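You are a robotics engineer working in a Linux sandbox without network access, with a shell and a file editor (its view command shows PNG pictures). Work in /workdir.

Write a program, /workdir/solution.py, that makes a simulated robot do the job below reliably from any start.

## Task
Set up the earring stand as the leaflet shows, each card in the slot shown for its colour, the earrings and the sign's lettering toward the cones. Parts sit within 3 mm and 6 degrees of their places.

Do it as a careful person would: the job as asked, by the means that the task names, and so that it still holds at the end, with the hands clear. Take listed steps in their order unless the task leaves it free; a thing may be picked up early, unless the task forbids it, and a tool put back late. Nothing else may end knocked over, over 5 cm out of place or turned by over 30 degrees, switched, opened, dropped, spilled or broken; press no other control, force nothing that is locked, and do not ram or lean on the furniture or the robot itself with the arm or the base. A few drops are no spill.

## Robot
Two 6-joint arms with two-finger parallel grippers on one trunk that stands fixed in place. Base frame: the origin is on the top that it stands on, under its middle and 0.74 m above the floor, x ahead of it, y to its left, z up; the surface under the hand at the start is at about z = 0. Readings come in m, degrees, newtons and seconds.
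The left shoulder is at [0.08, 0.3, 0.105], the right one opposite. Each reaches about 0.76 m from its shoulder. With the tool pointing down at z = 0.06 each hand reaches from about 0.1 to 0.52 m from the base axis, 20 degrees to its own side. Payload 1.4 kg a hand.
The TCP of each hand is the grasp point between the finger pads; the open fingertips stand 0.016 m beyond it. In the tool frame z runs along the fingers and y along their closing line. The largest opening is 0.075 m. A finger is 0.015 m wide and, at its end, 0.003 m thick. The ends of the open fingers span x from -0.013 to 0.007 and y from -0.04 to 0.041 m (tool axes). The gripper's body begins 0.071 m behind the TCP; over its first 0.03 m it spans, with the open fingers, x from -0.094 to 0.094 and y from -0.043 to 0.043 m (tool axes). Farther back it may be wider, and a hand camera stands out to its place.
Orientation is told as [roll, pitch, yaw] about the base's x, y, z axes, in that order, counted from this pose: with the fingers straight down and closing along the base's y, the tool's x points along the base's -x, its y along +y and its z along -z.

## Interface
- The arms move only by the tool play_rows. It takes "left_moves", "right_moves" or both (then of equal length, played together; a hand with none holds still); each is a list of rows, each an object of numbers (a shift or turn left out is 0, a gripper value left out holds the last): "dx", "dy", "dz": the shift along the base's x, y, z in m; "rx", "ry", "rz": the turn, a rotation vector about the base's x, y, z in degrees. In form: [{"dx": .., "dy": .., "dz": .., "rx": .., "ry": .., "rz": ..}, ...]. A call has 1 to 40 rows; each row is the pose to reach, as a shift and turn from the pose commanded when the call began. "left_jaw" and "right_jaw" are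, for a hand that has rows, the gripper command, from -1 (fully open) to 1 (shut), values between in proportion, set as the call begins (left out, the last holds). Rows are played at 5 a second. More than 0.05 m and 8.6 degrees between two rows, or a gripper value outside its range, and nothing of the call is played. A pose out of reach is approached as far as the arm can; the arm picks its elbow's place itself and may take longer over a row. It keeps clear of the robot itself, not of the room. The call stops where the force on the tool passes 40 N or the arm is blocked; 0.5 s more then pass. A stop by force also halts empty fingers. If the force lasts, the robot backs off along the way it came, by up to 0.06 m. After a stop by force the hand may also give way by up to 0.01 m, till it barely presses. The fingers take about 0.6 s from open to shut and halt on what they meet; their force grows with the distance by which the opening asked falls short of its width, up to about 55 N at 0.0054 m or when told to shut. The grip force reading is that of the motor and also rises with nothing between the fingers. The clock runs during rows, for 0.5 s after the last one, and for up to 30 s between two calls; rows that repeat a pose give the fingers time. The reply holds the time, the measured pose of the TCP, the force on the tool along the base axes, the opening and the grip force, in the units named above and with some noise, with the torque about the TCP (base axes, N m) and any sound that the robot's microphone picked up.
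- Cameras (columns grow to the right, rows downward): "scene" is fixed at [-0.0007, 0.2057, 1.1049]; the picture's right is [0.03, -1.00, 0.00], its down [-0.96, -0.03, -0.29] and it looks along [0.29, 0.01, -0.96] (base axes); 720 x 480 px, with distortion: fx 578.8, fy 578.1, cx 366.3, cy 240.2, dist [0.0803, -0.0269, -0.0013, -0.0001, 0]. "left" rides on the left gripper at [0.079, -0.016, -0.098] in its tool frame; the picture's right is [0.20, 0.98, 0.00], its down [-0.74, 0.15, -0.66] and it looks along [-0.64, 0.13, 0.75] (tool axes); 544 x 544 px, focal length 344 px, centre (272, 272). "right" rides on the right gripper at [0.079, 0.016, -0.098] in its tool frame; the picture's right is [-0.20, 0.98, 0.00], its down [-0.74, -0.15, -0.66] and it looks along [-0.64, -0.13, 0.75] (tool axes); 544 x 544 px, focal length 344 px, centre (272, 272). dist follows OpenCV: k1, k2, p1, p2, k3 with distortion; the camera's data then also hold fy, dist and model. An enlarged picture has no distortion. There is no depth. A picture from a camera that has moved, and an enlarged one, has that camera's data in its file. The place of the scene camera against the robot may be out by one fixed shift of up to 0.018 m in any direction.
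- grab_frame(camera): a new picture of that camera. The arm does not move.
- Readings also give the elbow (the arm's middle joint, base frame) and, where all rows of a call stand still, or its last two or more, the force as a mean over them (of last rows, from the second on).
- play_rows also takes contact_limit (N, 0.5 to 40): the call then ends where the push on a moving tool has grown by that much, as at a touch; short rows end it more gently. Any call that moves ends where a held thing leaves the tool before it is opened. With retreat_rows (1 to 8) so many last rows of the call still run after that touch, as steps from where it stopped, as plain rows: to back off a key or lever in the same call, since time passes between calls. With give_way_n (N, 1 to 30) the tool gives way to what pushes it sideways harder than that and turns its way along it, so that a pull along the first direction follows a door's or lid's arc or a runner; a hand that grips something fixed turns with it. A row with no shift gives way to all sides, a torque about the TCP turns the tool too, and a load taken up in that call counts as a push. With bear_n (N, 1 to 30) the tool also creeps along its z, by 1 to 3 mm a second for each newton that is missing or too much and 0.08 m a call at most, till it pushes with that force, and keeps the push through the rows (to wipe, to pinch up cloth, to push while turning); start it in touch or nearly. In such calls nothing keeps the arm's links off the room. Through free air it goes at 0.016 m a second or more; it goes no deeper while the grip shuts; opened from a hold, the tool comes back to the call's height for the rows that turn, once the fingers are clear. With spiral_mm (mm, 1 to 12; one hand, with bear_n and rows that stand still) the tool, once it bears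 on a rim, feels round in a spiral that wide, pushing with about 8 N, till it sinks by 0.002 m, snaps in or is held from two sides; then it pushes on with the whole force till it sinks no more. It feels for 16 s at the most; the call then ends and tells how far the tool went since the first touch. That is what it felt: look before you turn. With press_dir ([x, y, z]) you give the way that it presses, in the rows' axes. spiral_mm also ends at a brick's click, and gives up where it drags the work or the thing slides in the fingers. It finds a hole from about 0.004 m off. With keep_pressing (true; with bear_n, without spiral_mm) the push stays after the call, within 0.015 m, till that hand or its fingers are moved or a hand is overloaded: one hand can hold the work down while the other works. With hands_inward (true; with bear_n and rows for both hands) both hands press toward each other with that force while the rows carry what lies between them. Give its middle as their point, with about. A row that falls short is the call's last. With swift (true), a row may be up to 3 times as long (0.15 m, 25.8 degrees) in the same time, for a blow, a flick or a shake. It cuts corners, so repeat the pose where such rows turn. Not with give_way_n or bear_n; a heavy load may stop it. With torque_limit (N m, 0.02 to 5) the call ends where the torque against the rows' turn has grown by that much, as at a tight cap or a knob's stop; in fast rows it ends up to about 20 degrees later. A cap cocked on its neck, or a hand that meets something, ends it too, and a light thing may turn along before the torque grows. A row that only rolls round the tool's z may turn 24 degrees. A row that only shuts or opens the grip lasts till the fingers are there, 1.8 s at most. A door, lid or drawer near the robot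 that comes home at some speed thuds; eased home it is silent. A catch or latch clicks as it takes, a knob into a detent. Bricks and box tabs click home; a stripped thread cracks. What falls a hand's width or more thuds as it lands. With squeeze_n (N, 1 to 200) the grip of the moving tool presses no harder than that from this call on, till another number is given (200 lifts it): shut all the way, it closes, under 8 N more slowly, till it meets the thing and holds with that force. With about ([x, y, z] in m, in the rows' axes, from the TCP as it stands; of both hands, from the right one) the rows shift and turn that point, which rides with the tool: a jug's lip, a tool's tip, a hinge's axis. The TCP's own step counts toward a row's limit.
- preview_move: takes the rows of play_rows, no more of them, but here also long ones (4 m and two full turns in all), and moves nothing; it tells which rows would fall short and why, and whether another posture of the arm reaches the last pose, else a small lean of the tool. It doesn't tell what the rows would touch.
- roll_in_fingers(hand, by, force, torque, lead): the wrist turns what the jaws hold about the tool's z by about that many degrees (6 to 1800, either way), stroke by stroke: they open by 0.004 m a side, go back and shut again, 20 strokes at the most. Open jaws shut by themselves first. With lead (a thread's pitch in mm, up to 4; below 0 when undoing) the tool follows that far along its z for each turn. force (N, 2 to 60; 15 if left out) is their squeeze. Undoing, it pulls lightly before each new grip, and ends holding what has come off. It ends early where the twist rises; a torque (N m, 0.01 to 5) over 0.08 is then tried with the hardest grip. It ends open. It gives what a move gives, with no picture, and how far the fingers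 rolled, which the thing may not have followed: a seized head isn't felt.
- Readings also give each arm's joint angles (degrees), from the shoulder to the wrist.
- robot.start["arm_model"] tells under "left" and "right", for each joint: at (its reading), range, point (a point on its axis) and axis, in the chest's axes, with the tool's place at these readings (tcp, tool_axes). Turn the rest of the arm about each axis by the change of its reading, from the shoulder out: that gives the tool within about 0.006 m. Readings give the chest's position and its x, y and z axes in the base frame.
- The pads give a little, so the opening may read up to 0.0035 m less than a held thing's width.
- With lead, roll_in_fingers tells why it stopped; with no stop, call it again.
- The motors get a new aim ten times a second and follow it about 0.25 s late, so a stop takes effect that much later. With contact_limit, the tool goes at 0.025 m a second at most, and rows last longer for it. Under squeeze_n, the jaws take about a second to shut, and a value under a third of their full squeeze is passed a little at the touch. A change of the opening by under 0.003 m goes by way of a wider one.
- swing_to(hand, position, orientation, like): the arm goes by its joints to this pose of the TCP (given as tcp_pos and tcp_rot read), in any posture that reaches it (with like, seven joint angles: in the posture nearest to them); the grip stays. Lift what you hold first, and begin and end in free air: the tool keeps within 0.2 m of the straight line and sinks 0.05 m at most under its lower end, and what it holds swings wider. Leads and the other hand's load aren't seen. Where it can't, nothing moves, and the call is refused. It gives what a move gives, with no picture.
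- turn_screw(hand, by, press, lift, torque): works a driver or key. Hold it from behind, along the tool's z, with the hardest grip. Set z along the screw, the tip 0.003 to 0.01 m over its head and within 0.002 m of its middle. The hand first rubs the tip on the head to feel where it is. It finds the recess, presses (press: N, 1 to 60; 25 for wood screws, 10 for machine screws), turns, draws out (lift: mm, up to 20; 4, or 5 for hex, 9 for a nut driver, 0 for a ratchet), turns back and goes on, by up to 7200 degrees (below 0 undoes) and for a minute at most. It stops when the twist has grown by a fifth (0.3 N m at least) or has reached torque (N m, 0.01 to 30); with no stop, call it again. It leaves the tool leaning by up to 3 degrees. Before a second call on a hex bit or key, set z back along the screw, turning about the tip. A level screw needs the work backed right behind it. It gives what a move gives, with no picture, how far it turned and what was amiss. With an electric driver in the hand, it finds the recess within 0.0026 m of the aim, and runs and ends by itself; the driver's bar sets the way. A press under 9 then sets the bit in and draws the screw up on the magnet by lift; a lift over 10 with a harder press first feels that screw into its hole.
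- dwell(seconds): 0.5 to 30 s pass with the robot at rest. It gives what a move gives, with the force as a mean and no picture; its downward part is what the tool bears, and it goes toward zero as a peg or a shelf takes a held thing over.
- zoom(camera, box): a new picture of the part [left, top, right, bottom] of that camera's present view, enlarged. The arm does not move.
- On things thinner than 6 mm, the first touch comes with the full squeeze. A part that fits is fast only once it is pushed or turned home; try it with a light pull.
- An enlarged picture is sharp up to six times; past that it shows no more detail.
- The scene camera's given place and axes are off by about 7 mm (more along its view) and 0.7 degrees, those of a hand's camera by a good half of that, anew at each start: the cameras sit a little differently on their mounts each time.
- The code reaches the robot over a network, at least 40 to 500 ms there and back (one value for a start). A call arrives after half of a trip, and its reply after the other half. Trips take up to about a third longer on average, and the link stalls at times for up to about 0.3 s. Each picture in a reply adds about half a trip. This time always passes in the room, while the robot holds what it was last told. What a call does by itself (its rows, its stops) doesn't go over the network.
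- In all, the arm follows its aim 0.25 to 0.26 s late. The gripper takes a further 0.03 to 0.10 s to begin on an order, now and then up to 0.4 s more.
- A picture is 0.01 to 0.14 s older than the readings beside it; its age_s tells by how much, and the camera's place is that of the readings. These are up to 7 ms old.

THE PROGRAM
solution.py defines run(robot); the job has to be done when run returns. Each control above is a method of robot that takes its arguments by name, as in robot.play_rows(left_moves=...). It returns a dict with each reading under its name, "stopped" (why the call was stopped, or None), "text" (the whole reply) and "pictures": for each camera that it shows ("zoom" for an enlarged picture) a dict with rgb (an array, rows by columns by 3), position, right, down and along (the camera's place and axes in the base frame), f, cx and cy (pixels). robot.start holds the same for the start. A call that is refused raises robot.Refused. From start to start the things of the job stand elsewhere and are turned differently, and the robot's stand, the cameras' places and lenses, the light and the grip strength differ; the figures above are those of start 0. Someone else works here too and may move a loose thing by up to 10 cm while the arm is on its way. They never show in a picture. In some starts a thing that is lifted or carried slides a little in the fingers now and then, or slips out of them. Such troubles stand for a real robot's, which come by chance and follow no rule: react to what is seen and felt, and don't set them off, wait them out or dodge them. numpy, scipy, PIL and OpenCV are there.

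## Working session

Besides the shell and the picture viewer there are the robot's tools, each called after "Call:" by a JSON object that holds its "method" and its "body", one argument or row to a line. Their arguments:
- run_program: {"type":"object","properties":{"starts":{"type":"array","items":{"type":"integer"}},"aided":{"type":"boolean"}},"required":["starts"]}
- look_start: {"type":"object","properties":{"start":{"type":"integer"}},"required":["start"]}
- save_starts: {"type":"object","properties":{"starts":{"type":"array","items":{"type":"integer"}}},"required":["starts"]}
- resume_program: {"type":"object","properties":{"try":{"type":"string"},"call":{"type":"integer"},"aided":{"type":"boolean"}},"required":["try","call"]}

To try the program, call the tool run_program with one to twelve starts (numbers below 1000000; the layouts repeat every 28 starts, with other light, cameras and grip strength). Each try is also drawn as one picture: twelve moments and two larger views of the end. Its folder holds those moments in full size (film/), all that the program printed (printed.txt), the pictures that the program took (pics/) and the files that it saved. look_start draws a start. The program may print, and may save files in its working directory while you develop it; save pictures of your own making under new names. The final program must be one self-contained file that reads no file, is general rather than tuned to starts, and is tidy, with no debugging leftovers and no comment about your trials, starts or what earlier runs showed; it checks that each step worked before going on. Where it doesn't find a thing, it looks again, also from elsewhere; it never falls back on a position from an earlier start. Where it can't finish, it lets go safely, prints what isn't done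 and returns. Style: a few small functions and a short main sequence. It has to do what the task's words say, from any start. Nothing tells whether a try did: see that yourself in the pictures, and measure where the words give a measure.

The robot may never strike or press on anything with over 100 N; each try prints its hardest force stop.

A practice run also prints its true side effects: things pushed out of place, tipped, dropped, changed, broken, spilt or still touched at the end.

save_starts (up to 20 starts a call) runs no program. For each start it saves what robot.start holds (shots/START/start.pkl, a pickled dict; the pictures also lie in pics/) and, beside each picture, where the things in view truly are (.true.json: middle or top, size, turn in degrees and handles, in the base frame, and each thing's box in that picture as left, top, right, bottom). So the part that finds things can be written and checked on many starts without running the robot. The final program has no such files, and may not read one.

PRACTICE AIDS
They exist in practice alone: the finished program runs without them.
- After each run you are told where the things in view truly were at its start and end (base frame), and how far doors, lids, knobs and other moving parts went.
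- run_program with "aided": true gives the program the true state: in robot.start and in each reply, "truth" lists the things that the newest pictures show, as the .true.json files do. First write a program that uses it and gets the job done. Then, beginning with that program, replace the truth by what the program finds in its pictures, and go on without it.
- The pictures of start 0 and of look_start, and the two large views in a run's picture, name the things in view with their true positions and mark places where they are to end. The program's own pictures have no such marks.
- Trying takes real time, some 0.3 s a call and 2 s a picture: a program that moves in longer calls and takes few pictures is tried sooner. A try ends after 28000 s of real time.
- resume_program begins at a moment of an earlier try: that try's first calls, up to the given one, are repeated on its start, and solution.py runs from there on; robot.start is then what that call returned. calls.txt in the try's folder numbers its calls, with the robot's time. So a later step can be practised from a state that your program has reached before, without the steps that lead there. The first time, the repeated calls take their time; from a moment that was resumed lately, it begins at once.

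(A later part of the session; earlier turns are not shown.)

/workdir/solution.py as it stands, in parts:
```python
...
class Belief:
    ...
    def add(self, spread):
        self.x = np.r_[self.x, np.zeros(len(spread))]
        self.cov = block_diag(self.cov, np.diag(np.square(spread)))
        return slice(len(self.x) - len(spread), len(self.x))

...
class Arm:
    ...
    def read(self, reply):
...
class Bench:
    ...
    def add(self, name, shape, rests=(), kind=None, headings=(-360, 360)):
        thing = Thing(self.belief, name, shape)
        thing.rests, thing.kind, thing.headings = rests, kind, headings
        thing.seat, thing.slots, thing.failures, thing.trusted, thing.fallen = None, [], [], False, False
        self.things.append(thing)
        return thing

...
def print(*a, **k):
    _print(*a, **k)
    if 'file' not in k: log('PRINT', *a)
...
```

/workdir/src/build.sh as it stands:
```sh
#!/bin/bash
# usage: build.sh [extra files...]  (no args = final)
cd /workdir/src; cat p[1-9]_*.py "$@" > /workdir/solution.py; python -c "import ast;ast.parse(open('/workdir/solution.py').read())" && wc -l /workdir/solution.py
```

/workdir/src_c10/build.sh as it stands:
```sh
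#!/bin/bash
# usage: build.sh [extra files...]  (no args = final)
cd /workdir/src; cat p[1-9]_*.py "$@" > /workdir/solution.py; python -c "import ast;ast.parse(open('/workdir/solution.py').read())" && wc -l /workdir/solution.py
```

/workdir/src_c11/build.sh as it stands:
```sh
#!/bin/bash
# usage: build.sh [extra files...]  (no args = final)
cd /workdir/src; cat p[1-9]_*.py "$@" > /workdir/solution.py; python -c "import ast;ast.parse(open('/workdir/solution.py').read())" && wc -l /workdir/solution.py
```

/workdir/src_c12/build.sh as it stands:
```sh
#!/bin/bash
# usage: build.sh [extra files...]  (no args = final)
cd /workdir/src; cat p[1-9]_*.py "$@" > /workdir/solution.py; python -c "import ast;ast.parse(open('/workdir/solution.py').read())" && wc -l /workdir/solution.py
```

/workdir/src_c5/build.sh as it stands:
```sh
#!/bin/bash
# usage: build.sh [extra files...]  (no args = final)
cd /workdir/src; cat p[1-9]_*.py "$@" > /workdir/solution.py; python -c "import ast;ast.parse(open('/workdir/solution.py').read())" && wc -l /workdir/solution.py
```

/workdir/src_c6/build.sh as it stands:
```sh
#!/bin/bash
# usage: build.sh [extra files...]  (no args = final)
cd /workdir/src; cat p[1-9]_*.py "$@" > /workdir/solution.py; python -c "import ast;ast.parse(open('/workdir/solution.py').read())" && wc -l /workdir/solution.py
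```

```bash
cd /workdir/src; cat p1_geometry.py p2_kit.py p3_world.py
```

```text
"""Sets up the earring stand.

A Kalman filter holds the poses of all things and the errors of the arms and cameras; it is fed by
matching the things' edges in pictures. Each part is found, picked up, passed to the other hand
where needed, felt into its seat and checked there.
Lengths are in m and angles in degrees, except that shapes and spreads are written in mm.
"""
from collections import namedtuple
from contextlib import suppress

import cv2
import numpy as np
from scipy.linalg import block_diag
from scipy.optimize import linear_sum_assignment
from scipy.sparse.csgraph import dijkstra
from scipy.spatial import ConvexHull
from scipy.spatial.distance import cdist
from scipy.spatial.transform import Rotation

MM, RAD = 1e-3, np.pi / 180
UNITS = np.array([MM, MM, MM, RAD, RAD, RAD])
EYE = np.eye(4)
inv, norm = np.linalg.inv, np.linalg.norm
rng = np.random.default_rng(0)


class Trouble(Exception):
    """A step didn't go as planned."""


class NoWay(Trouble):
    """A move can't be planned; nothing has moved."""


class NotFound(Trouble):
    """A long search has come to nothing."""


FAULTS = (Trouble, ValueError, IndexError)  # the last two: a fit or a plan had nothing to work on


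# ---------------------------------------------------------------- geometry

def shift(x=0, y=0, z=0):
    x, y, z = np.broadcast_arrays(x, y, z)
    T = np.zeros(x.shape + (4, 4)) + EYE
    T[..., 0, 3], T[..., 1, 3], T[..., 2, 3] = x, y, z
    return T


def rot(axis, degrees):
    angle = np.asarray(degrees, float) * RAD
    i, j = {"x": (1, 2), "y": (2, 0), "z": (0, 1)}[axis]
    T = np.zeros(angle.shape + (4, 4)) + EYE
    T[..., i, i] = T[..., j, j] = np.cos(angle)
    T[..., j, i], T[..., i, j] = np.sin(angle), -np.sin(angle)
    return T


def twist(v):
    """The pose given by a shift and a rotation vector in radians."""
    T = shift(v[..., 0], v[..., 1], v[..., 2])
    T[..., :3, :3] = Rotation.from_rotvec(v[..., 3:]).as_matrix()
    return T


def change(A, B):
    """The shift and rotation vector, in the outer axes, that lead from pose A to pose B."""
    turn = Rotation.from_matrix(B[..., :3, :3] @ np.swapaxes(A[..., :3, :3], -1, -2))
    return np.concatenate([B[..., :3, 3] - A[..., :3, 3], turn.as_rotvec()], -1)


def changed(A, v):
    """Pose A after a change as above."""
    return shift(*A[:3, 3]) @ twist(v) @ shift(*-A[:3, 3]) @ A


def apply(T, points):
    return points @ np.swapaxes(T[..., :3, :3], -1, -2) + T[..., None, :3, 3]


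def adjoint(T):
    """Carries a small motion from the axes of T to the outer axes."""
    R = T[:3, :3]
    return np.block([[R, np.cross(T[:3, 3], R.T).T], [0 * R, R]])


def box(xs, ys, zs):
    return np.array([(x, y, z) for x in xs for y in ys for z in zs], float)


def span(middle, width):
    return middle - width / 2, middle + width / 2


def slot(x, y, length, width, top):
    """The dark mouth of a slot."""
    return box(span(x, length), span(y, width), (top - 0.1, top + 0.05))


def lathe(profile, x=0, y=0, sides=16):
    angles = np.arange(sides) * 2 * np.pi / sides
    return np.array([(x + r * np.cos(a), y + r * np.sin(a), z) for r, z in profile for a in angles])


def carve(block, *cuts):
    """The boxes that are left of a block when the cuts are taken out."""
    pieces = [np.array(block, float)]
    for cut in np.array(cuts, float):
        rest = []
        for piece in pieces:
            if (piece[:, 0] >= cut[:, 1]).any() or (piece[:, 1] <= cut[:, 0]).any():
                rest.append(piece)
                continue
            for axis in (2, 1, 0):
                for end in (0, 1):
                    if (cut[axis, end] - piece[axis, end]) * (1 - 2 * end) > 0:
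                        rest.append(piece.copy())
                        rest[-1][axis, 1 - end] = piece[axis, end] = cut[axis, end]
        pieces = rest
    return [box(*piece) for piece in pieces]


class Shape:
    """A union of convex pieces, given as (colour, pieces); those without colour are only rough."""

    def __init__(self, *groups):
        planes, colours, edges, corners, self.starts = [], [], [], [], []
        for colour, pieces in groups:
            for points in pieces:
                points = np.array(points, float) * MM
                hull = ConvexHull(points)
                faces, normals = np.unique(hull.equations.round(6) + 0.0, axis=0), hull.equations[:, :3]
                self.starts.append(len(planes))
                planes += list(faces)
                colours += [colour or (np.nan,) * 3] * len(faces)
                corners += list(points)
                edges += [[*points[np.delete(hull.simplices[i], k)], normals[i], normals[j]]
                          for (i, k), j in np.ndenumerate(hull.neighbors)
                          if colour and j > i and normals[i] @ normals[j] < 0.9999]
        self.planes, self.colours = np.array(planes, np.float32), np.array(colours, float)
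        self.edges, self.corners = np.reshape(edges, (-1, 4, 3)), np.array(corners)
        self.piece = np.searchsorted(self.starts, np.arange(len(planes)), "right") - 1
        self.low, self.high = self.corners.min(0), self.corners.max(0)
        self.middle, self.colour = (self.low + self.high) / 2, groups[0][0]
        self.grid = self.filling(np.max(self.high - self.low) / 12)

    def distance(self, points):
        """A lower bound of each point's distance from the shape; below 0 inside."""
        heights = self.planes[:, :3] @ points.T.astype(np.float32) + self.planes[:, 3:]
        return np.maximum.reduceat(heights, self.starts).min(0)

    def filling(self, step):
        """Points that fill the shape, about a step apart."""
        grid = box(*[np.linspace(a, b, int((b - a) / step) + 3) for a, b in zip(self.low, self.high)])
        points = np.vstack([self.corners, grid[self.distance(grid) < 1e-5]])
        return points[np.unique((points / step * 2).round(), axis=0, return_index=True)[1]]

    def cast(self, origin, rays):
        """How far each ray goes till it meets the shape, and the face that it meets."""
        depth, face = np.full(len(rays), np.inf), np.zeros(len(rays), int)
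        with np.errstate(all="ignore"):
            a, b = (self.low - origin) / rays, (self.high - origin) / rays
            near = np.maximum(np.minimum(a, b).max(1), 0) <= np.maximum(a, b).min(1)
            if near.any():
                slope = self.planes[:, :3] @ rays[near].T.astype(np.float32) + np.float32(1e-12)
                hit = -(self.planes @ np.r_[origin, 1]).astype(np.float32)[:, None] / slope
                front = np.where(slope < 0, hit, -np.inf)
                enter = np.maximum.reduceat(front, self.starts)
                leave = np.minimum.reduceat(np.where(slope > 0, hit, np.inf), self.starts)
                enter[(enter > leave) | (enter < 0)] = np.inf
                depth[near] = enter.min(0)
                face[near] = np.where(self.piece[:, None] == enter.argmin(0), front, -np.inf).argmax(0)
        return depth, face


# ---------------------------------------------------------------- the kit

SLATE, OAK, BEECH, WALNUT = (70, 75, 82), (215, 175, 115), (235, 195, 135), (125, 88, 72)
TEAK, NAVY, BRASS, CHALK = (175, 122, 82), (45, 50, 75), (200, 160, 50), (225, 222, 212)
GREY, BLACK, SHADE, PAPER = (145, 150, 160), (55, 55, 55), (18, 15, 13), (245, 242, 232)
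CARD_COLOURS = {"yellow": (218, 175, 46), "blue": (48, 80, 140), "orange": (200, 98, 40), "black": (44, 42, 40),
                "red": (160, 46, 42), "white": (235, 232, 222), "green": (54, 102, 55), "pink": (218, 140, 165)}
ALL = (-999, 999)
CARD_X, SIDE_X, PEG_X = (-84, -28, 28, 84), (-120, 120), (-56, 56)
FOOT = 2.7


def sheet(corners, proud):
    """A patch of the leaflet, which leans back."""
    return [(x, 0.4856 * up + back - proud, FOOT + 0.8742 * up) for x, up in corners for back in (0, 1)]


PLINTH = Shape((SLATE, [box(span(0, 280), span(0, 184), (FOOT, 22))]),
               (SHADE, [slot(x, 20, 7.4, 91.4, 22) for x in SIDE_X]),
               (BRASS, [lathe([(3, 22), (3, 36)], x, -66, 12) for x in PEG_X]))
SIDE = Shape((OAK, carve((span(0, 6), span(0, 122), (0, 185)),
                         (ALL, (-61, 35.3), (90, 185)), (ALL, (-61, -14.5), (40, 185)),
                         (ALL, span(10, 23.4), (82, 185)), (ALL, span(-38, 23.4), (32, 185)),
                         (ALL, span(48, 5.4), (165.5, 185))) + [box(span(0, 6), span(-2.5, 90), (-15, 0))]))
RAIL = Shape((WALNUT, carve((span(0, 270), span(0, 22), (0, 26)), *[(span(x, 7.4), ALL, (0, 7)) for x in SIDE_X])),
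             (SHADE, [slot(x, 0, 51.4, 4.8, 26) for x in CARD_X]))
SIGN = Shape((NAVY, carve((span(0, 270), span(0, 4), (0, 48)), *[(span(x, 7.4), ALL, (0, 8)) for x in SIDE_X])))
CONE = Shape((CHALK, [lathe([(14, 0), (14, 15), (4, 54)], sides=20)]))
CARDS = {name: Shape((colour, [box(span(0, 48), span(0, 1.5), (0, 64))]),
                     (None, [np.vstack([box(span(x, 8), (-8, -0.75), (17, 34)), box(span(x, 2), (-3, -0.75), [46])])
                             for x in (-10, 10)]))
         for name, colour in CARD_COLOURS.items()}
PART_BOARD = Shape((BEECH, [box(span(0, 290), span(0, 260), (FOOT, 9))]),
                   (TEAK, [box(span(0, 280), span(109, 28), (9, 27))]
                    + [box(span(0, 140), span(y, 9.5), (9, 21.5)) for y in (31.75, 46.25)]))
CARD_BOARD = Shape((BEECH, [box(span(0, 260), span(0, 260), (FOOT, 9))]),
                   (TEAK, [box(span(0, 241), span(y, 22), (9, 23)) for y in (-5, 75)]))
LEAFLET = Shape((PAPER, [sheet([(-210.5, 0), (210.5, 0), (210.5, 300.6), (-210.5, 300.6)], 0)]),
                (BLACK, [sheet([(49.5, 12), (154, 12), (154, 80), (49.5, 80)], 0.2),
                         sheet([(-197, 216.7), (-177, 236.7), (-106, 224.7), (-106, 221), (-121, 197), (-197, 212.7)], 0.2)]),
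                (None, [[(x, y, z) for x in (-170, 170) for y, z in ((5, FOOT), (140, 245), (140, FOOT))]]))
TABLE = Shape((GREY, [box((-300, 1000), (-1200, 1200), (-30, -1.5))]))


# ---------------------------------------------------------------- what is known

class Belief:
    """The small errors of all poses, with their covariance."""

    def __init__(self):
        self.x, self.cov = np.zeros(0), np.zeros((0, 0))

    def add(self, spread):
        self.x = np.r_[self.x, np.zeros(len(spread))]
        self.cov = block_diag(self.cov, np.diag(np.square(spread)))
        return slice(len(self.x) - len(spread), len(self.x))

    def fade(self, block, keep, spread):
        """Keeps a share of what is known about a block, and adds new doubt to it."""
        self.x[block] *= keep
        self.cov[block] *= keep
        self.cov[:, block] *= keep
        self.cov[block, block] += np.diag(np.square(spread))

    def saved(self):
        return self.x.copy(), self.cov.copy()

    def root(self):
        values, vectors = np.linalg.eigh(self.cov)
        return (vectors * np.sqrt(abs(values)))[:, values > 1e-12]


class Thing:
    """Something whose pose is known, more or less, against a parent: another thing, an arm or the room."""

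    def __init__(self, belief, name, shape=None):
        self.belief, self.name, self.shape = belief, name, shape
        self.block = belief.add(np.zeros(6))
        self.parent = self.pivot = self.rest = None
        self.eyes = []

    def put(self, parent, pivot, spread, rest=EYE):
        """Its pose becomes parent, pivot, an error of that spread, rest."""
        self.parent, self.pivot, self.rest, self.eyes = parent, pivot, rest, []
        self.belief.fade(self.block, 0, spread * UNITS)
        return self

    def doubt(self, spread):
        self.belief.fade(self.block, 1, spread * UNITS)

    def found(self):
        return self.pivot is not None and (not isinstance(self.parent, Thing) or self.parent.found())

    def middle(self):
        return apply(self.pose(), self.shape.middle[None])[0]

    def frame(self):
        return (self.parent.pose() if self.parent else EYE) @ self.pivot

    def pose(self):
        return self.frame() @ twist(self.belief.x[self.block]) @ self.rest

    def motion(self):
        """How the thing moves in the room with each of the belief's errors."""
        M = self.parent.motion() if self.parent else np.zeros((6, len(self.belief.x)))
        M[:, self.block] += adjoint(self.frame() @ shift(*self.belief.x[self.block][:3]))
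        return M


DOWN = np.diag([-1.0, 1, -1, 1])
UPPER_ARM, FOREARM, WRIST, TOOL = 0.264, 0.2523, 0.074, shift(0.044, 0, 0.1662)
JOINT_AXES = (2, 1, 1, 1, 0, 2)
JOINT_LOW, JOINT_HIGH = np.array([-148, -88, 2, -88, -88, -118]), np.array([148, 118, 175, 88, 88, 118])
MASSES = ((1, (0, 0, 0.13), 1.3), (2, (0.13, 0, 0), 0.9), (3, (0, 0, -0.04), 0.7), (5, (0, 0, -0.07), 0.9))
USUAL_SAG, PLAY, FULL_OPENING = np.array([0, 0.1, 0.1, 0.5, 0.6, 0.3]), 0.1, 0.075
BLADE = ((15.3, -5, 6.2, 2.5), (-13, -27.1, 7.1, 7), (-51, -54.4, 8.3, 21.5))


def finger_shape(sign):
    cuts = [box((back, front), (0, sign * thick), [z]) for z, back, front, thick in BLADE]
    return Shape((BLACK, [np.vstack(cuts[:2]), np.vstack(cuts[1:])]),
                 (None, [box((-97, 10), (-sign * 4, sign * 27), (-46, -88)), box((-97, 10), (0, -sign * 42), (-55, -88))]))


def hand_spheres(side):
    """Rows of x, y, z, radius and the share of the opening by which each moves, in the tool's axes."""
    blade = ((14.5, -7, 3), (10, -11, 3.6), (5, -16, 4.2), (-1, -21, 5), (-8, -27, 6), (-16, -34, 8.5),
             (-25, -45, 12.5), (-36, -60, 17), (-48, -90, 23), (-60, -96, 25))
    fingers = [(x, sign * t / 2, z, t / 2, sign * 500) for sign in (1, -1) for z, back, t in blade
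               for x in np.linspace(back + t / 2, 7 - t / 2, int((7 - back - t) / max(t, 9)) + 2)]
    body = [(x, y, -78, 15, 0) for x in np.linspace(-83, -4, 4) for y in np.linspace(-32, 32, 4)]
    camera = [(88, -16 * side, -107, 22, 0)] + [(x, -side * (x + 44) / 8, x / 9 - 121, 9, 0) for x in range(-5, 75, 13)]
    motor = [(-80, 0, -98, 19, 0)] + [(-44, 0, z, 34, 0) for z in (-105, -135, -166)]
    return np.array(fingers + body + camera + motor) * MM


LINK_SPHERES = ((0, (-20, 0, -60), 52), (0, (0, 0, 0), 55), (1, (0, 0, 70), 40), (1, (0, 0, 125), 40),
                (1, (0, 0, 185), 42), (2, (0, 0, 0), 58), (2, (55, 0, 25), 52), (2, (110, 0, 14), 40),
                (2, (160, 0, 9), 40), (2, (210, 0, 4), 40), (3, (0, 0, 0), 48), (3, (45, 0, -45), 38), (3, (60, 0, -74), 38))


def joint_frames(side, q):
    """The frames after each of the six joints of an ideal arm, and that of its tool."""
    steps = (shift(0.06, 0.3 * side, 0.105) @ rot("z", q[..., 0]), shift(0.02) @ rot("y", q[..., 1]),
             shift(z=UPPER_ARM) @ rot("y", q[..., 2] - 103.76), shift(FOREARM) @ rot("y", q[..., 3] - 76.24),
             shift(z=-WRIST) @ rot("x", q[..., 4]), rot("z", q[..., 5]), DOWN @ TOOL)
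    frames = [steps[0]]
    for step in steps[1:]:
        frames.append(frames[-1] @ step)
    return frames


def joint_angles(side, T):
    """The joint angles of an ideal arm for tool poses T; NaN where it can't reach."""
    wrist = (T @ inv(TOOL))[..., :3, 3] - [0.06, 0.3 * side, 0.105]
    heading = np.arctan2(wrist[..., 1], wrist[..., 0]) / RAD
    M = rot("z", -heading) @ T @ DOWN
    pitch = np.arctan2(M[..., 0, 2], M[..., 2, 2])
    out = np.hypot(wrist[..., 0], wrist[..., 1]) - 0.02 + WRIST * np.sin(pitch)
    up = wrist[..., 2] + WRIST * np.cos(pitch)
    cos = (out ** 2 + up ** 2 - UPPER_ARM ** 2 - FOREARM ** 2) / (2 * UPPER_ARM * FOREARM)
    bend = np.arccos(np.where(abs(cos) <= 1, cos, np.nan))
    shoulder = (np.arctan2(out, up) - np.arctan2(FOREARM * np.sin(bend), UPPER_ARM + FOREARM * np.cos(bend))) / RAD
    elbow = bend / RAD + 13.76
    return np.stack([heading, shoulder, elbow, (pitch / RAD - shoulder - elbow) % 360 - 180,
                     -np.arcsin(np.clip(M[..., 1, 2], -1, 1)) / RAD, np.arctan2(M[..., 1, 0], M[..., 1, 1]) / RAD], -1)


def joint_room(q):
    """How many degrees each posture keeps from the joints' ends."""
    return np.nan_to_num(np.minimum(q - JOINT_LOW, JOINT_HIGH - q).min(-1), nan=-99)


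def wrist_reach(q):
    """How far the wrist stands out from the first joint's axis; near that axis the arm can't follow a pose."""
    upper, fore, hand = np.moveaxis(np.cumsum(q[..., 1:4], -1) * RAD, -1, 0)
    return 0.02 + UPPER_ARM * np.sin(upper) + FOREARM * np.sin(fore - 13.76 * RAD) + WRIST * np.sin(hand)


def weight_torques(side, q):
    frames = joint_frames(side, q)
    torques = np.zeros(q.shape)
    for link, place, mass in MASSES:
        point = (frames[link] @ np.r_[place, 1])[..., :3]
        for joint, F in enumerate(frames[:link + 1]):
            lever, axis = point - F[..., :3, 3], F[..., :3, JOINT_AXES[joint]]
            torques[..., joint] += 9.81 * mass * (lever[..., 0] * axis[..., 1] - lever[..., 1] * axis[..., 0])
    return torques


def camera_pose(picture):
    T = shift(*picture["position"])
    T[:3, :3] = Rotation.from_matrix(np.transpose([picture[k] for k in ("right", "down", "along")])).as_matrix()
    return T


class Arm:
    """An arm as its motors read it (q), and what is known of the errors of these readings."""

    def __init__(self, belief, name, start):
        self.belief, self.name, self.side = belief, name, 1 if name == "left" else -1
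        self.base = Thing(belief, name).put(None, shift(0.06, 0.3 * self.side, 0), (7, 7, 4, 0.7, 0.7, 0.7),
                                            shift(-0.06, -0.3 * self.side, 0))
        self.zero = belief.add(np.array([1, 1, 1.5, 2, 2, 2]) * RAD)
        self.sag = belief.add(np.array([0, 0.1, 0.1, 0.4, 0.4, 0.4]) * RAD)
        self.play = belief.add(np.full(6, 0.1 * RAD))
        self.wander = belief.add(np.full(6, 0.1 * RAD))
        self.fingers = [Thing(belief, "finger", finger_shape(sign)).put(self, EYE, np.zeros(6)) for sign in (1, -1)]
        self.hand = hand_spheres(self.side)
        self.q, self.slack, self.load, self.width = None, np.zeros(6), None, 0
        self.friction, self.bias, self.barred = np.array([0.2, 0.25, 0.25, 0.2, 0.2, 0.1]), np.zeros(6), []
        self.read(start)
        self.aim, self.adrift = self.reading, False
        self.camera = Thing(belief, name).put(self, inv(self.reading) @ camera_pose(start["pictures"][name]),
                                              (2.5, 3, 5, 0.3, 0.3, 0.3))

    def read(self, reply):
        roll, pitch, yaw = reply[self.name + "_tcp_rot"]
        self.reading = shift(*reply[self.name + "_tcp_pos"]) @ rot("z", yaw) @ rot("y", pitch) @ rot("x", roll) @ DOWN
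        self.opening, self.force = reply[self.name + "_opening"], norm(reply[self.name + "_wrist_force"])
        for sign, finger in zip((1, -1), self.fingers):
            finger.pivot = shift(y=sign * self.opening / 2)
        q = joint_angles(self.side, self.reading)
        moved = q - (q if self.q is None else self.q)
        keep = np.exp(-norm(moved) / 25)
        self.belief.fade(self.wander, keep, np.full(6, 0.1 * RAD * np.sqrt(1 - keep ** 2)))
        self.q, self.slack = q, np.clip(self.slack + moved / PLAY, -1, 1)
        self.torques, self.memo = weight_torques(self.side, q), (None, None)

    def errors(self, torques):
        """By how many degrees the joints truly lie off their readings."""
        x = self.belief.x / RAD
        return x[self.zero] + (USUAL_SAG + x[self.sag]) * torques + x[self.play] * self.slack + x[self.wander]

    def frames(self, q=None):
        """The true frames of joints and tool at readings q, or now."""
        if q is not None:
            return list(self.base.pose() @ joint_frames(self.side, q + self.errors(weight_torques(self.side, q))))
        if self.memo[0] != self.belief.x.tobytes():
            self.memo = self.belief.x.tobytes(), self.frames(self.q)
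        return self.memo[1]

    def pose(self):
        return self.frames()[-1]

    def solve(self, T):
        """The readings at which the tool truly is at poses T."""
        q = joint_angles(self.side, inv(self.base.pose()) @ T)
        return q - self.errors(weight_torques(self.side, q - self.errors(self.torques)))

    def motion(self):
        M = self.base.motion()
        turns = np.transpose([adjoint(F)[:, 3 + axis] for F, axis in zip(self.frames(), JOINT_AXES)])
        M[:, self.zero] = M[:, self.wander] = turns
        M[:, self.sag], M[:, self.play] = turns * self.torques, turns * self.slack
        return M

    def hand_points(self, opening):
        return self.hand[:, :3] + np.multiply.outer(opening, self.hand[:, 4:] * [0, 1, 0])

    def spheres(self, q=None, opening=None, load=None):
        """Middles and radii of spheres that cover the links, the hand and a load of points in the tool's axes."""
        frames, load = self.frames(q), np.zeros((0, 3)) if load is None else load
        middles = [apply(frames[link], np.array([place]) * MM) for link, place, _ in LINK_SPHERES]
        middles += [apply(frames[-1], points) for points in (self.hand_points(self.opening if opening is None else opening), load)]
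        return np.concatenate(middles, -2), np.r_[[radius * MM for *_, radius in LINK_SPHERES], self.hand[:, 3], np.zeros(len(load))]
```

```bash
cd /workdir/src; cat p6_bench.py p7_act.py
```

```text
# ---------------------------------------------------------------- the bench

Marks = namedtuple("Marks", "facing on off flips")


class Kind:
    """What all parts of a sort have in common: their grips, how they go into a seat, and how they may lie after a fall."""

    def __init__(self, shape, holds, mates, depth, turns, play, falls, marks=None, rub=(1.5, 4, 1.5, 6), tip=0, stands=False):
        self.filling, self.grips, self.falls, self.marks = shape.filling(0.014), grips(shape, *holds), falls, marks
        self.mates, self.depth, self.rise = np.array(mates) * MM, depth * MM, (depth + 5) * MM
        self.turns, self.play, self.rub, self.tip, self.stands = turns, np.array(play), rub, tip, stands


def flips(height, *turns):
    return [shift(z=height * MM) @ turn @ shift(z=-height * MM) for turn in (EYE, *turns)]


def lying(*ways):
    """How a part may lie after a fall, from pairs of a height and a turn: level, or askew on other things."""
    return [Guess(shift(z=height * MM) @ turn, spread) for height, turn in ways for spread in ((4, 4, 1, 2, 2, 5), ASKEW)]


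FIXTURES = Shape((None, [lathe([(60, 0), (60, 60), (32, 110)]), np.vstack([lathe([(24, 100)]), lathe([(35, 700)], -240)])]
                  + [box((15, 105), span(y, 204), (0, 14)) for y in (-300, 300)]))
FLAT = Guess(EYE, (8, 8, 0.05, 0.02, 0.02, 3))
RAIL_RESTS = [Guess(EYE, (5, 5, 3, 1.5, 1.5, 2))]
CONE_RESTS = [Guess(EYE, (4, 4, 2, 0.3, 0.3, 0)), Guess(shift(z=0.016) @ rot("x", 104), (4, 4, 2, 3, 3, 8))]
ALONG_X, ALONG_Y, ALONG_Z = rot("z", 90), EYE, rot("x", 90)
HALF_TURNS, LENGTHWISE = [rot(axis, 180) for axis in "xyz"], range(-100, 101, 20)


def side_kind():
    points = [(0, 48, h) for h in (152, 130, 108)] + [(0, 52, 85), (0, 52, 55), (0, 52, 25), (0, 30, 78), (0, 10, 70),
                                                      (0, -6, 78), (0, -6, 52), (0, -38, 24), (0, -54, 26), (0, 0, -6)]
    holds = [(ALONG_X, 6, 0, points, 0), *[(ALONG_Z, 40, 30, [(0, -56, 20)], back) for back in (7, 15.5, 18.5)],
             *[(ALONG_Y, 25.7, cost, box([0], [48.2], (102, 125, 150)), back) for back, cost in ((7, 15), (15.5, 25), (18.5, 32))]]
    return Kind(SIDE, holds, [(0, -47.5, -15), (0, 42.5, -15)], 15, [(EYE, 0)], (0.4, 0.7, 0.3, 0.3, 1, 0.4),
                lying((3, rot("y", 90)), (3, rot("y", -90)), (15, EYE)), rub=(4, 6, 8), tip=5)


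def rail_kind():
    holds = [(ALONG_Y, 22, 0, box(LENGTHWISE, [0], (21, 5)), 0), (ALONG_Z, 26, 2, box(LENGTHWISE, (-8, 8), [13]), 0),
             *[(rot("x", skew), 27, 15, box(LENGTHWISE, [-skew / 7], [25]), 3) for skew in (-20, 20)]]
    slots = np.add.outer(CARD_X, (-15, 0, 15)).ravel()
    marks = Marks((0, 0, 1), box(slots, [0], [26]), box(slots, (-7, 7), [26]), flips(13, *rot("x", [90, 180, 270])))
    return Kind(RAIL, holds, box(SIDE_X, [0], [0]), 15, [(EYE, 0), (rot("z", 180), 0)], (0.8, 0.6, 0.5, 1, 0.2, 0.3),
                lying((0, EYE), (11, rot("x", 90)), (26, rot("x", 180))), marks, stands=True)


def card_kind():
    holds = [(ALONG_Y, 1.5, 0, np.vstack([box((-16, 0, 16), [0], (62, 2)), box((-22, 22), [0], (57, 9))]), 0),
             (ALONG_Y, 1.5, 16, np.vstack([box((-22, 22), [0], (4, 18, 32, 46, 60)), box((-12, 0, 12), [0], (62, 2))]), 8),
             *[(ALONG_X, 48, 4, box([0], [0], (20, 40, 56)), back) for back in (0, 11)], (ALONG_Z, 64, 5, [(0, 0, 32)], 11),
             *[(ALONG_X, 48, cost, box([0], [0], (8, 24, 40, 56)), back) for back, cost in ((14, 22), (17.5, 25), (20.5, 32))],
             *[(ALONG_Z, 64, cost, box((-15, 0, 15), [0], [32]), back) for back, cost in ((8, 17), (14, 24), (17.5, 27), (20.5, 34))]]
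    marks = Marks((0, -1, 0), box((-12.2, -7.8, 7.8, 12.2), [-4.5], (24, 25.5, 27)), box((-20, 0, 20), [-1], range(20, 45, 4)), flips(32, *HALF_TURNS))
    return Kind(CARDS["red"], holds, box((-24, 24), [0], [0]), 12, [(EYE, 0), (rot("x", 4), 2.5), (rot("x", -4), 2.5)],
                (1, 0.7, 0.5, 4, 0.4, 1), lying((0.8, rot("x", -90)), (8, rot("x", 90))), marks)


def sign_kind():
    holds = [(ALONG_Y, 4, 0, box(LENGTHWISE, [0], (40, 8)), 0), (ALONG_Y, 4, 5, box(SIDE_X, [0], (40, 8)), 0),
             (ALONG_Y, 4, 16, np.vstack([box((-133, 133), [0], (14, 28, 42)), box(range(-100, 101, 50), [0], (2, 46))]), 6),
             *[(ALONG_Z, 48, cost, box(LENGTHWISE, [0], [24]), back) for back, cost in ((0, 4), (11, 4), (16.3, 25), (19.5, 32))]]
    marks = Marks((0, -1, 0), *[box(range(-80, 81, 4), [-2], heights) for heights in ((35, 37), (11, 13))], flips(24, *HALF_TURNS))
    return Kind(SIGN, holds, box(SIDE_X, [0], [0]), 20, [(EYE, 0)], (0.8, 0.5, 0.5, 2, 0.2, 0.3),
                lying((2, rot("x", -90)), (0, EYE)), marks)


def cone_kind():
    holds = [(rot("z", angle), width, cost, [(0, 0, h)], back) for angle in range(0, 180, 10)
             for h, back, width, cost in ((11, 6, 28, 0), (11, 10, 28, 0.5), (9, 12.5, 28, 2), (17, 12.5, 28, 2), (28, 12, 23, 4))]
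    return Kind(CONE, holds, [(0, 0, 0)], 14, [(rot("z", angle), 0) for angle in range(0, 360, 20)],
                (1, 1, 0.3, 0.5, 0.5, 0), CONE_RESTS, stands=True)


class Bench:
    """The robot and the things before it."""

    def __init__(self, robot):
        self.robot, self.belief, self.things = robot, Belief(), []
        self.arms = [Arm(self.belief, name, robot.start) for name in ("left", "right")]
        for arm in self.arms:
            q = random_postures(120000)
            tools = joint_frames(arm.side, q)[-1]
            near = (abs(tools[:, :3, 3] - [0.3, 0, 0.27]) < [0.15, 0.16, 0.15]).all(1)
            arm.offers = q[near], tools[near]
        self.overview = robot.start["pictures"]["scene"]
        self.camera = Thing(self.belief, "scene").put(None, camera_pose(self.overview), (9, 9, 13, 0.7, 0.7, 0.7))
        self.fence = Thing(self.belief, "fence").put(None, EYE, np.zeros(6))
        self.table = self.add("table", TABLE).put(None, EYE, np.zeros(6))
        self.add("fixtures", FIXTURES).put(None, EYE, np.zeros(6))
        self.plinth = self.add("plinth", PLINTH, [FLAT])
        self.card_board, self.part_board, self.leaflet = [
            self.add(name, shape, [FLAT], headings=(-130, -50))
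            for name, shape in (("card board", CARD_BOARD), ("part board", PART_BOARD), ("leaflet", LEAFLET))]
        self.sides = [self.add("side", SIDE, [], kind) for kind in [side_kind()] * 2]
        self.rails = [self.add("rail", RAIL, RAIL_RESTS, kind) for kind in [rail_kind()] * 2]
        self.cones = [self.add("cone", CONE, CONE_RESTS, kind) for kind in [cone_kind()] * 2]
        self.sign, kind = self.add("sign", SIGN, [], sign_kind()), card_kind()
        self.cards = {colour: self.add(colour + " card", shape, [], kind) for colour, shape in CARDS.items()}
        self.parts = [thing for thing in self.things if thing.kind]
        self.stock_racks()

    def add(self, name, shape, rests=(), kind=None, headings=(-360, 360)):
        thing = Thing(self.belief, name, shape)
        thing.rests, thing.kind, thing.headings = rests, kind, headings
        thing.seat, thing.slots, thing.failures, thing.trusted, thing.fallen = None, [], [], False, False
        self.things.append(thing)
        return thing

    def stock_racks(self):
        """Expects the parts in the slots of the boards' racks."""
        for side, x in zip(self.sides, (-0.075, 0.069)):
            side.put(self.part_board, shift(x, 0.109, 0.027) @ rot("z", 90), (0.5, 2.5, 0.4, 0.3, 1.5, 0.5))
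        self.sign.put(self.part_board, shift(0, 0.039, 0.009), (1.5, 0.7, 0.3, 2, 0.2, 0.5))
        for card, place in zip(self.cards.values(), box(CARD_X, (-5, 75), [12]) * MM):
            card.put(self.card_board, shift(*place), (1, 1, 0.3, 4, 0.3, 1))

    def placed(self):
        return [thing for thing in self.things if thing.found()]

    def other(self, arm):
        return self.arms[arm is self.arms[0]]

# ---------------------------------------------------------------- moving

def lose_load(arm):
    part = arm.load
    arm.load, part.last, part.pivot, part.parent = None, part.middle(), None, None


def play(bench, arm, poses, **options):
    """Sends the tool through these poses, given as the motors would read them."""
    while poses:
        rows = change(arm.aim, np.array(poses[:40])) / [1, 1, 1, RAD, RAD, RAD]
        rows = rows[np.logical_and.accumulate(norm(rows[:, 3:], axis=1) < 150)]
        moves = [dict(zip(("dx", "dy", "dz", "rx", "ry", "rz"), map(float, row))) for row in rows]
        try:
            reply = bench.robot.play_rows(**{arm.name + "_moves": moves}, **options)
        except bench.robot.Refused as refusal:
            raise Trouble(f"a move was refused: {refusal}")
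        for each in bench.arms:
            each.read(reply)
        arm.aim, poses = poses[len(rows) - 1], poses[len(rows):]
        short = "out of reach" in reply["text"]
        if short or reply["stopped"]:
            arm.aim, arm.adrift = arm.reading, short
            arm.barred += [arm.q] * (short and "other arm" not in reply["text"])
            if arm.load and arm.load.parent is arm and "left the tool" in (reply["stopped"] or ""):
                lose_load(arm)
            raise Trouble(f"the {arm.name} arm was stopped: {reply['stopped'] or 'out of reach'}")


def drive(bench, arm, postures, touching=False):
    """Goes through postures, leading each joint by as much as its friction has been found to hold it back."""
    lean, commands = np.zeros(6), []
    if joint_room(postures).min() < -1.5:
        raise Trouble("the goal is out of reach")
    for before, posture in zip([arm.q, *postures], postures):
        lean = np.clip(lean + (posture - before) / 0.12, -1, 1)
        commands.append(posture + arm.bias + arm.friction * lean)
    poses = list(joint_frames(arm.side, np.array(commands))[-1])
    play(bench, arm, line(arm.aim, poses[0], 0.04) + poses[1:])
    if arm.adrift and not touching and arm.force < 4:
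        arm.aim, arm.adrift = joint_frames(arm.side, commands[-1] + arm.q - postures[-1])[-1], False
    elif not touching and arm.q[2] < 140 and arm.force < 8:
        short = np.clip(postures[-1] - arm.q, -0.7, 0.7)
        arm.bias += 0.3 * short
        arm.friction = np.clip(arm.friction + 0.1 * short * lean, 0.05, 0.8)


def set_jaws(bench, arm, opening, **options):
    play(bench, arm, [arm.aim], **{arm.name + "_jaw": float(np.clip(1 - 2 * opening / FULL_OPENING, -1, 1))}, **options)


def follow(bench, arm, path, gaps):
    """Goes along a path of postures, slowly at its ends and where it is narrow."""
    lengths = norm(np.diff(path, axis=0) * JOINT_REACH, axis=1) + 1e-6
    run = np.cumsum(lengths)
    stride = np.clip(np.r_[0.008, gaps[1:-1], 0.008], 0.006, 0.04)[1:]
    stride = (stride + 0.35 * abs(run[:, None] - run)).min(1).clip(None, 0.01 + 0.5 * run)
    tools = joint_frames(arm.side, path)[-1]
    steps = change(tools[:-1], tools[1:])
    effort = np.maximum.reduce([lengths / stride, norm(steps[:, :3], axis=1) / 0.04, norm(steps[:, 3:], axis=1) / (7 * RAD)])
    clock = np.r_[0, np.cumsum(effort)]
    ticks = np.linspace(0, clock[-1], int(clock[-1]) + 2)[1:]
    drive(bench, arm, np.transpose([np.interp(ticks, clock, joint) for joint in path.T]))


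def line(A, B, stride):
    step = change(A, B)
    count = int(max(norm(step[:3]) / stride, norm(step[3:]) / min(5 * stride, 8 * RAD))) + 1
    return [changed(A, step * (i + 1) / count) for i in range(count)]


def travel(bench, arm, goal, short=0.0):
    """Goes to a posture by a free way, or stops that much short of it."""
    if joint_room(goal) < 0:
        raise NoWay("the goal is out of reach")
    path, gaps = find_path(bench, arm, goal)
    k = norm((path - goal) * JOINT_REACH, axis=1) >= short
    count = np.flatnonzero(k)[-1] + 1 if k.any() else 0
    if count > 1:
        follow(bench, arm, path[:count], gaps[:count])


def glide(bench, arm, T, touching=False):
    """Moves the tool slowly and straight to pose T."""
    drive(bench, arm, arm.solve(np.array(line(arm.pose(), T, 0.006))), touching)


def off_by(A, B, points):
    return apply(A, points) - apply(B, points)


def settle(bench, arm, T, points, within, tries=4):
    """Corrects until these points of the tool are within so much of where pose T has them."""
    for _ in range(tries):
        error = norm(off_by(arm.pose(), T, points) * [1, 1, 0.4], axis=1).max()
        if error < within:
            break
        glide(bench, arm, T)
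    return norm(off_by(arm.pose(), T, points), axis=1).max()


def step_back(bench, arm):
    """Takes the hand a little way from what it is near."""
    clearance = gauge(bench, arm, load_points(arm))
    path = exits(clearance, arm, arm.q)[0].path
    if len(path) > 1:
        follow(bench, arm, path, clearance(path))


def park(bench, arm, points=None, goal=None):
    """Folds the arm up: so that the scene camera sees these points, or else far from the stand and the other arm's goal."""
    q = np.array([[arm.side * heading, *fold, 0, 0] for heading in range(-60, 91, 15)
                  for fold in ((-70, 150, 20), (-25, 85, 70), (0, 60, 70))], float)
    middles, radii = arm.spheres(q)
    costs = abs(q[:, 0]) / 2000 + (q[:, 1] + 70) / 450 - 0.15 * (norm(q - arm.q, axis=1) < 10)
    costs -= 20 * gauge(bench, arm, load_points(arm), bench.arms[:2 * (points is None)])(q)
    if points is None:
        other = bench.other(arm)
        others, widths = other.spheres(np.array([other.q, other.q if goal is None else goal]))
        gaps = np.array([(cdist(each[2:], others.reshape(-1, 3)) - radii[2:, None] - np.tile(widths, 2)).min() for each in middles])
        costs += 50 * (0.06 - gaps).clip(0, None) + (q[:, 0] * arm.side < -30)
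        costs -= norm(middles[:, LINKS, :2] - bench.plinth.pose()[:2, 3], axis=1).clip(0, 0.5)
    else:
        costs += [2 * behind(bench.camera.pose()[:3, 3], each, radii + 0.01, points).mean() for each in middles]
    for posture in q[np.argsort(costs)[:3]]:
        try:
            return travel(bench, arm, posture) if norm(posture - arm.q) > 10 else None
        except NoWay:
            continue
```

```bash
cd /workdir/src; ./build.sh; cd ..; python - <<'E'
import ast,re,collections
s=open('solution.py').read();t=ast.parse(s)
words=collections.Counter(re.findall(r'[A-Za-z_]\w*',s))
names=set()
for n in ast.walk(t):
    if isinstance(n,(ast.FunctionDef,ast.ClassDef)): names.add(n.name)
    if isinstance(n,ast.Name) and isinstance(n.ctx,ast.Store): names.add(n.id)
    if isinstance(n,ast.Attribute) and isinstance(n.ctx,ast.Store): names.add(n.attr)
    if isinstance(n,ast.alias): names.add(n.asname or n.name)
print('once:',[n for n in names if words[n]<2])
for f in ast.walk(t):
    if isinstance(f,ast.FunctionDef):
        loads={n.id for n in ast.walk(f) if isinstance(n,ast.Name) and isinstance(n.ctx,ast.Load)}
        st={n.id for n in ast.walk(f) if isinstance(n,ast.Name) and isinstance(n.ctx,ast.Store)}|{a.arg for a in f.args.args}
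        u=st-loads-{'_','self'}
        if u: print(f.name,u)
        if f.end_lineno-f.lineno>35: print('long',f.name,f.end_lineno-f.lineno)
print(max(map(len,s.split('\n'))))
E
grep -n "open(\|truth\|pickle\|imwrite\|#" solution.py | grep -v "# ------"; grep -n "print(" solution.py
```

```text
2357 /workdir/solution.py
once: []
long find_path 43
long insert 52
159
39:FAULTS = (Trouble, ValueError, IndexError)  # the last two: a fit or a plan had nothing to work on
449:ASKEW = (4, 4, 10, 8, 8, 5)  # the spread of a guess at a thing that has fallen on others
920:MAKESHIFT = 15  # grips that cost so much only serve to take up a part that has fallen
1671:            print("Looking elsewhere:", trouble)
1838:            print("Trying again:", trouble)
2162:        print("Checking again:", trouble)
2232:        print("Trying again:", trouble)
2254:        print("Trying again:", trouble)
2288:            print("Trying again:", trouble)
2354:        print("Giving up:", trouble)
2357:    print("Not done: " + ", ".join(missing) if missing else "The stand is set up.")
```

```bash
cd /workdir; grep -n '"""' solution.py | sed -n '28,110p' | cut -c1-170; cat src/ev.sh
```

```text
407:        """By how many degrees the joints truly lie off their readings."""
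412:        """The true frames of joints and tool at readings q, or now."""
423:        """The readings at which the tool truly is at poses T."""
438:        """Middles and radii of spheres that cover the links, the hand and a load of points in the tool's axes."""
453:    """A picture, with the camera that took it and the things that may show in it."""
473:        """Which points of the room the arms hide."""
482:        """Each thing that has a place, with its pose in the camera's axes."""
487:        """The depth, colour and surface normal to expect at these pixels."""
505:    """Which points of the room these spheres hide from the eye."""
513:    """Points on those edges of the things that should show in the picture."""
555:    """The step in log colour to expect across each edge point, whatever the shading; what is unknown counts as grey."""
563:    """How each edge point moves and turns, and its edge shifts in the picture, with the belief's modes."""
572:    """How well steps in log colour agree with the expected ones, from about 0 to 1."""
581:    """The mix of the belief's modes that lays the edges best on the picture, by annealed random search."""
613:    """How far from each edge point, along its normal, the picture has such an edge, and how plainly."""
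630:    """Corrects the belief by the things' edges. Tells of each thing that should show how well it matched."""
668:    """How far a long thing lies off along its length, as far as the edges that run across it plainly tell."""
685:    """Log colours weighted so that hue counts much and shade little."""
690:    """For every other pixel: the place that it shows, whether a thing could rest there, how far its colour leans from
691:    the expected toward this one, how much that proves, and the edges that nothing known explains (at twice their angle)."""
720:    """Points on a shape's outer edges, the normals of their faces, and points that far along, inside and outside."""
733:    """How well the shape's outline at each pose lies on edges, with its colour inside and another outside."""
749:    """How much proof of its colour the shape covers at each pose, and how broad a face it shows there."""
758:    """A function that tells how high the known things stand below points of the room."""
771:    """The poses of a shape's middle after it has sunk to the ground and tipped as far as that brings it lower."""
788:    """Many poses for a thing's middle, each resting on the line of sight to one of these places; and which of its rests each is."""
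797:    """Guesses at where the thing rests, from unexpected edges and colours in the picture."""
832:    """Whether the thing at that pose would share its room with the table or another thing."""
844:    """Puts a thing at a pose in the room, with doubt about its middle."""
850:    """The share of a thing that is in the picture and not behind an arm."""
857:    """The guess that matches the picture best, refined and scored anew. The belief stays as it was."""
870:    """Places those of the things that show in the picture, the plainest first, and returns them."""
891:    """Turns a thing about in the belief if it matches the picture better that way."""
899:    """How plainly the marks of a part at that pose stand out from the face around them; 0 if they can't show."""
925:    """A function that tells for postures how far the arm, with a load of points in the tool's axes, keeps from all else."""
953:    """The cheapest chain from node 0 to node 1, where verify gives a link's true cost once it is needed."""
972:    """Postures on the way between two, a few millimetres apart."""
981:    """Short ways from a posture out into the open, the best first; they are made of straight moves of the tool."""
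1020:    """Postures from the present one to the goal that keep clear of everything, and their clearances."""
1066:    """All ways to hold a shape, from groups of (closing axis, width, cost, points to close on, how far the TCP stays back)."""
1081:    """How far the TCP stays from the part's body; shallow grips hold by the very fingertips, which are first set on the ground."""
1087:    """How far a part is first raised straight up: out of its slot, or just off the ground."""
1092:    """How awkward it is to hold the part at these poses by these grips and to raise it from there."""
1111:    """How badly the hand's own camera sees the part's mating points with these grips."""
1118:    """For each grip the cost of its best way into one of the seats, and the seat and the part's pose in it."""
1132:    """A cost for grips like those that have gone wrong before."""
1142:    """The gap between a hand that holds a part and one that comes for it, for each pair of grips."""
1150:    """A posture in which the giver can pass the part to the other hand's grip, and its cost."""
1176:    """How far each point is from the nearest thing."""
1182:    """Level shifts that nothing bars, and their costs: it is good to end in the open, where a hand can grip the part."""
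1198:    """A pose in which the shut fingers touch the top of a part, a shift by which they can draw it, and the cost."""
1217:    """Free, level places on the table or a board where the part could stand for a while."""
1227:    """A choice of grips for one hand, the costs to begin and to end with each, and how it ends."""
1250:    """The grips by which the part gets into a seat, or first to a spare one; that seat with the part's turn; the cost."""
1283:    """What all parts of a sort have in common: their grips, how they go into a seat, and how they may lie after a fall."""
1296:    """How a part may lie after a fall, from pairs of a height and a turn: level, or askew on other things."""
1355:    """The robot and the things before it."""
1390:        """Expects the parts in the slots of the boards' racks."""
1411:    """Sends the tool through these poses, given as the motors would read them."""
1433:    """Goes through postures, leading each joint by as much as its friction has been found to hold it back."""
1455:    """Goes along a path of postures, slowly at its ends and where it is narrow."""
1475:    """Goes to a posture by a free way, or stops that much short of it."""
1486:    """Moves the tool slowly and straight to pose T."""
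1495:    """Corrects until these points of the tool are within so much of where pose T has them."""
1505:    """Takes the hand a little way from what it is near."""
1513:    """Folds the arm up: so that the scene camera sees these points, or else far from the stand and the other arm's goal."""
1544:    """An enlarged picture of the scene camera around a point."""
1554:    """How far a thing may have slid: in the fingers, in its seat or rack, or on the table."""
1563:    """Corrects the belief by a picture. Tells for each thing that should show how well it matched."""
1591:    """A free posture from which the hand's camera has a good view of these points, from a new side; and its cost."""
1609:    """Which of the points have something well before them, seen from the eye."""
1618:    """A view of these points by the camera of the free hand that is placed best for it."""
1631:    """A view of a thing's broad face from close by; the place that it is taken from is added to unlike."""
1641:    """Looks at a thing from several sides. Tells whether so many views in a row agree on where it is."""
1656:    """Views by the scene camera and by the hands' cameras, always of the likely places that have been seen least."""
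1681:    """Forgets most of what has been learnt of the arms and the cameras, and doubts the things on the table."""
1692:    """Looks at a spotted thing from close by. If it isn't plainly there, tries to spot it anew and gives it back in a list."""
1706:    """Looks for things till each has been spotted in one picture and then seen plainly from close by."""
1727:    """Keeps the arms off the trunk, the walls and the next table, and above the height of whatever hasn't been seen yet."""
1739:    """Learns from the fingers how the camera sits on the hand, and draws the arm up and back."""
1748:    """Learns the errors of arms and cameras by looking at the plinth and the boards, and starts anew if the views disagree."""
1767:    """How badly each card's colour, in any light, fits what shows at each card's place."""
1783:    """The cheapest place for each row, and by how much the next best assignment is dearer."""
#!/bin/bash
# ev.sh run [from_call to_call]: compact events
python - "$@" <<'P'
import sys,re
lo,hi=(int(sys.argv[2]),int(sys.argv[3])) if len(sys.argv)>3 else (0,1e9)
out=[]
for l in open(f'/workdir/runs/{sys.argv[1]}/log.txt'):
    m=re.match(r'\[(\d+)\|\d+\|\d+\] +(.*)',l)
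    if not m or not lo<=int(m[1])<=hi: continue
    c,t=m[1],m[2]
    if t.startswith('ov'): out.append(t.split()[0][2:]+t.split()[1][0]+''.join(':'+x for x in re.findall(r'\*([a-z ]+\d+)',t)))
    elif t.startswith('fit'): out.append('f'+t.split()[-1][1:])
    elif t.startswith('mark'): out.append('m'+t.split()[-1])
    elif t.startswith('jaws') and ' 0.0 ->' in t: out.append('shut'+t.split()[4])
    elif t.startswith('spotted') and len(t)>9: out.append(re.sub(' +',' ',t))
    elif re.match('DROP|PRINT|TRUTH|TAKE|REVIEW',t): out.append('\n'+c+' '+re.sub(' +',' ',t.replace('PRINT Trying again:','!').replace('display ','').replace('stopped in row','row'))[:105]+' |')
    elif re.match('ROUTE|INSERT|inspected',t): out.append(re.sub(r"[',]| +(?= )",'',t.replace('inspected','insp')))
print(*out)
P
```

```bash
cd /workdir; md5sum solution.py; cp solution.py final_a.py
```

```text
536b13772c0e1f4302554733d06e0c60  solution.py
```

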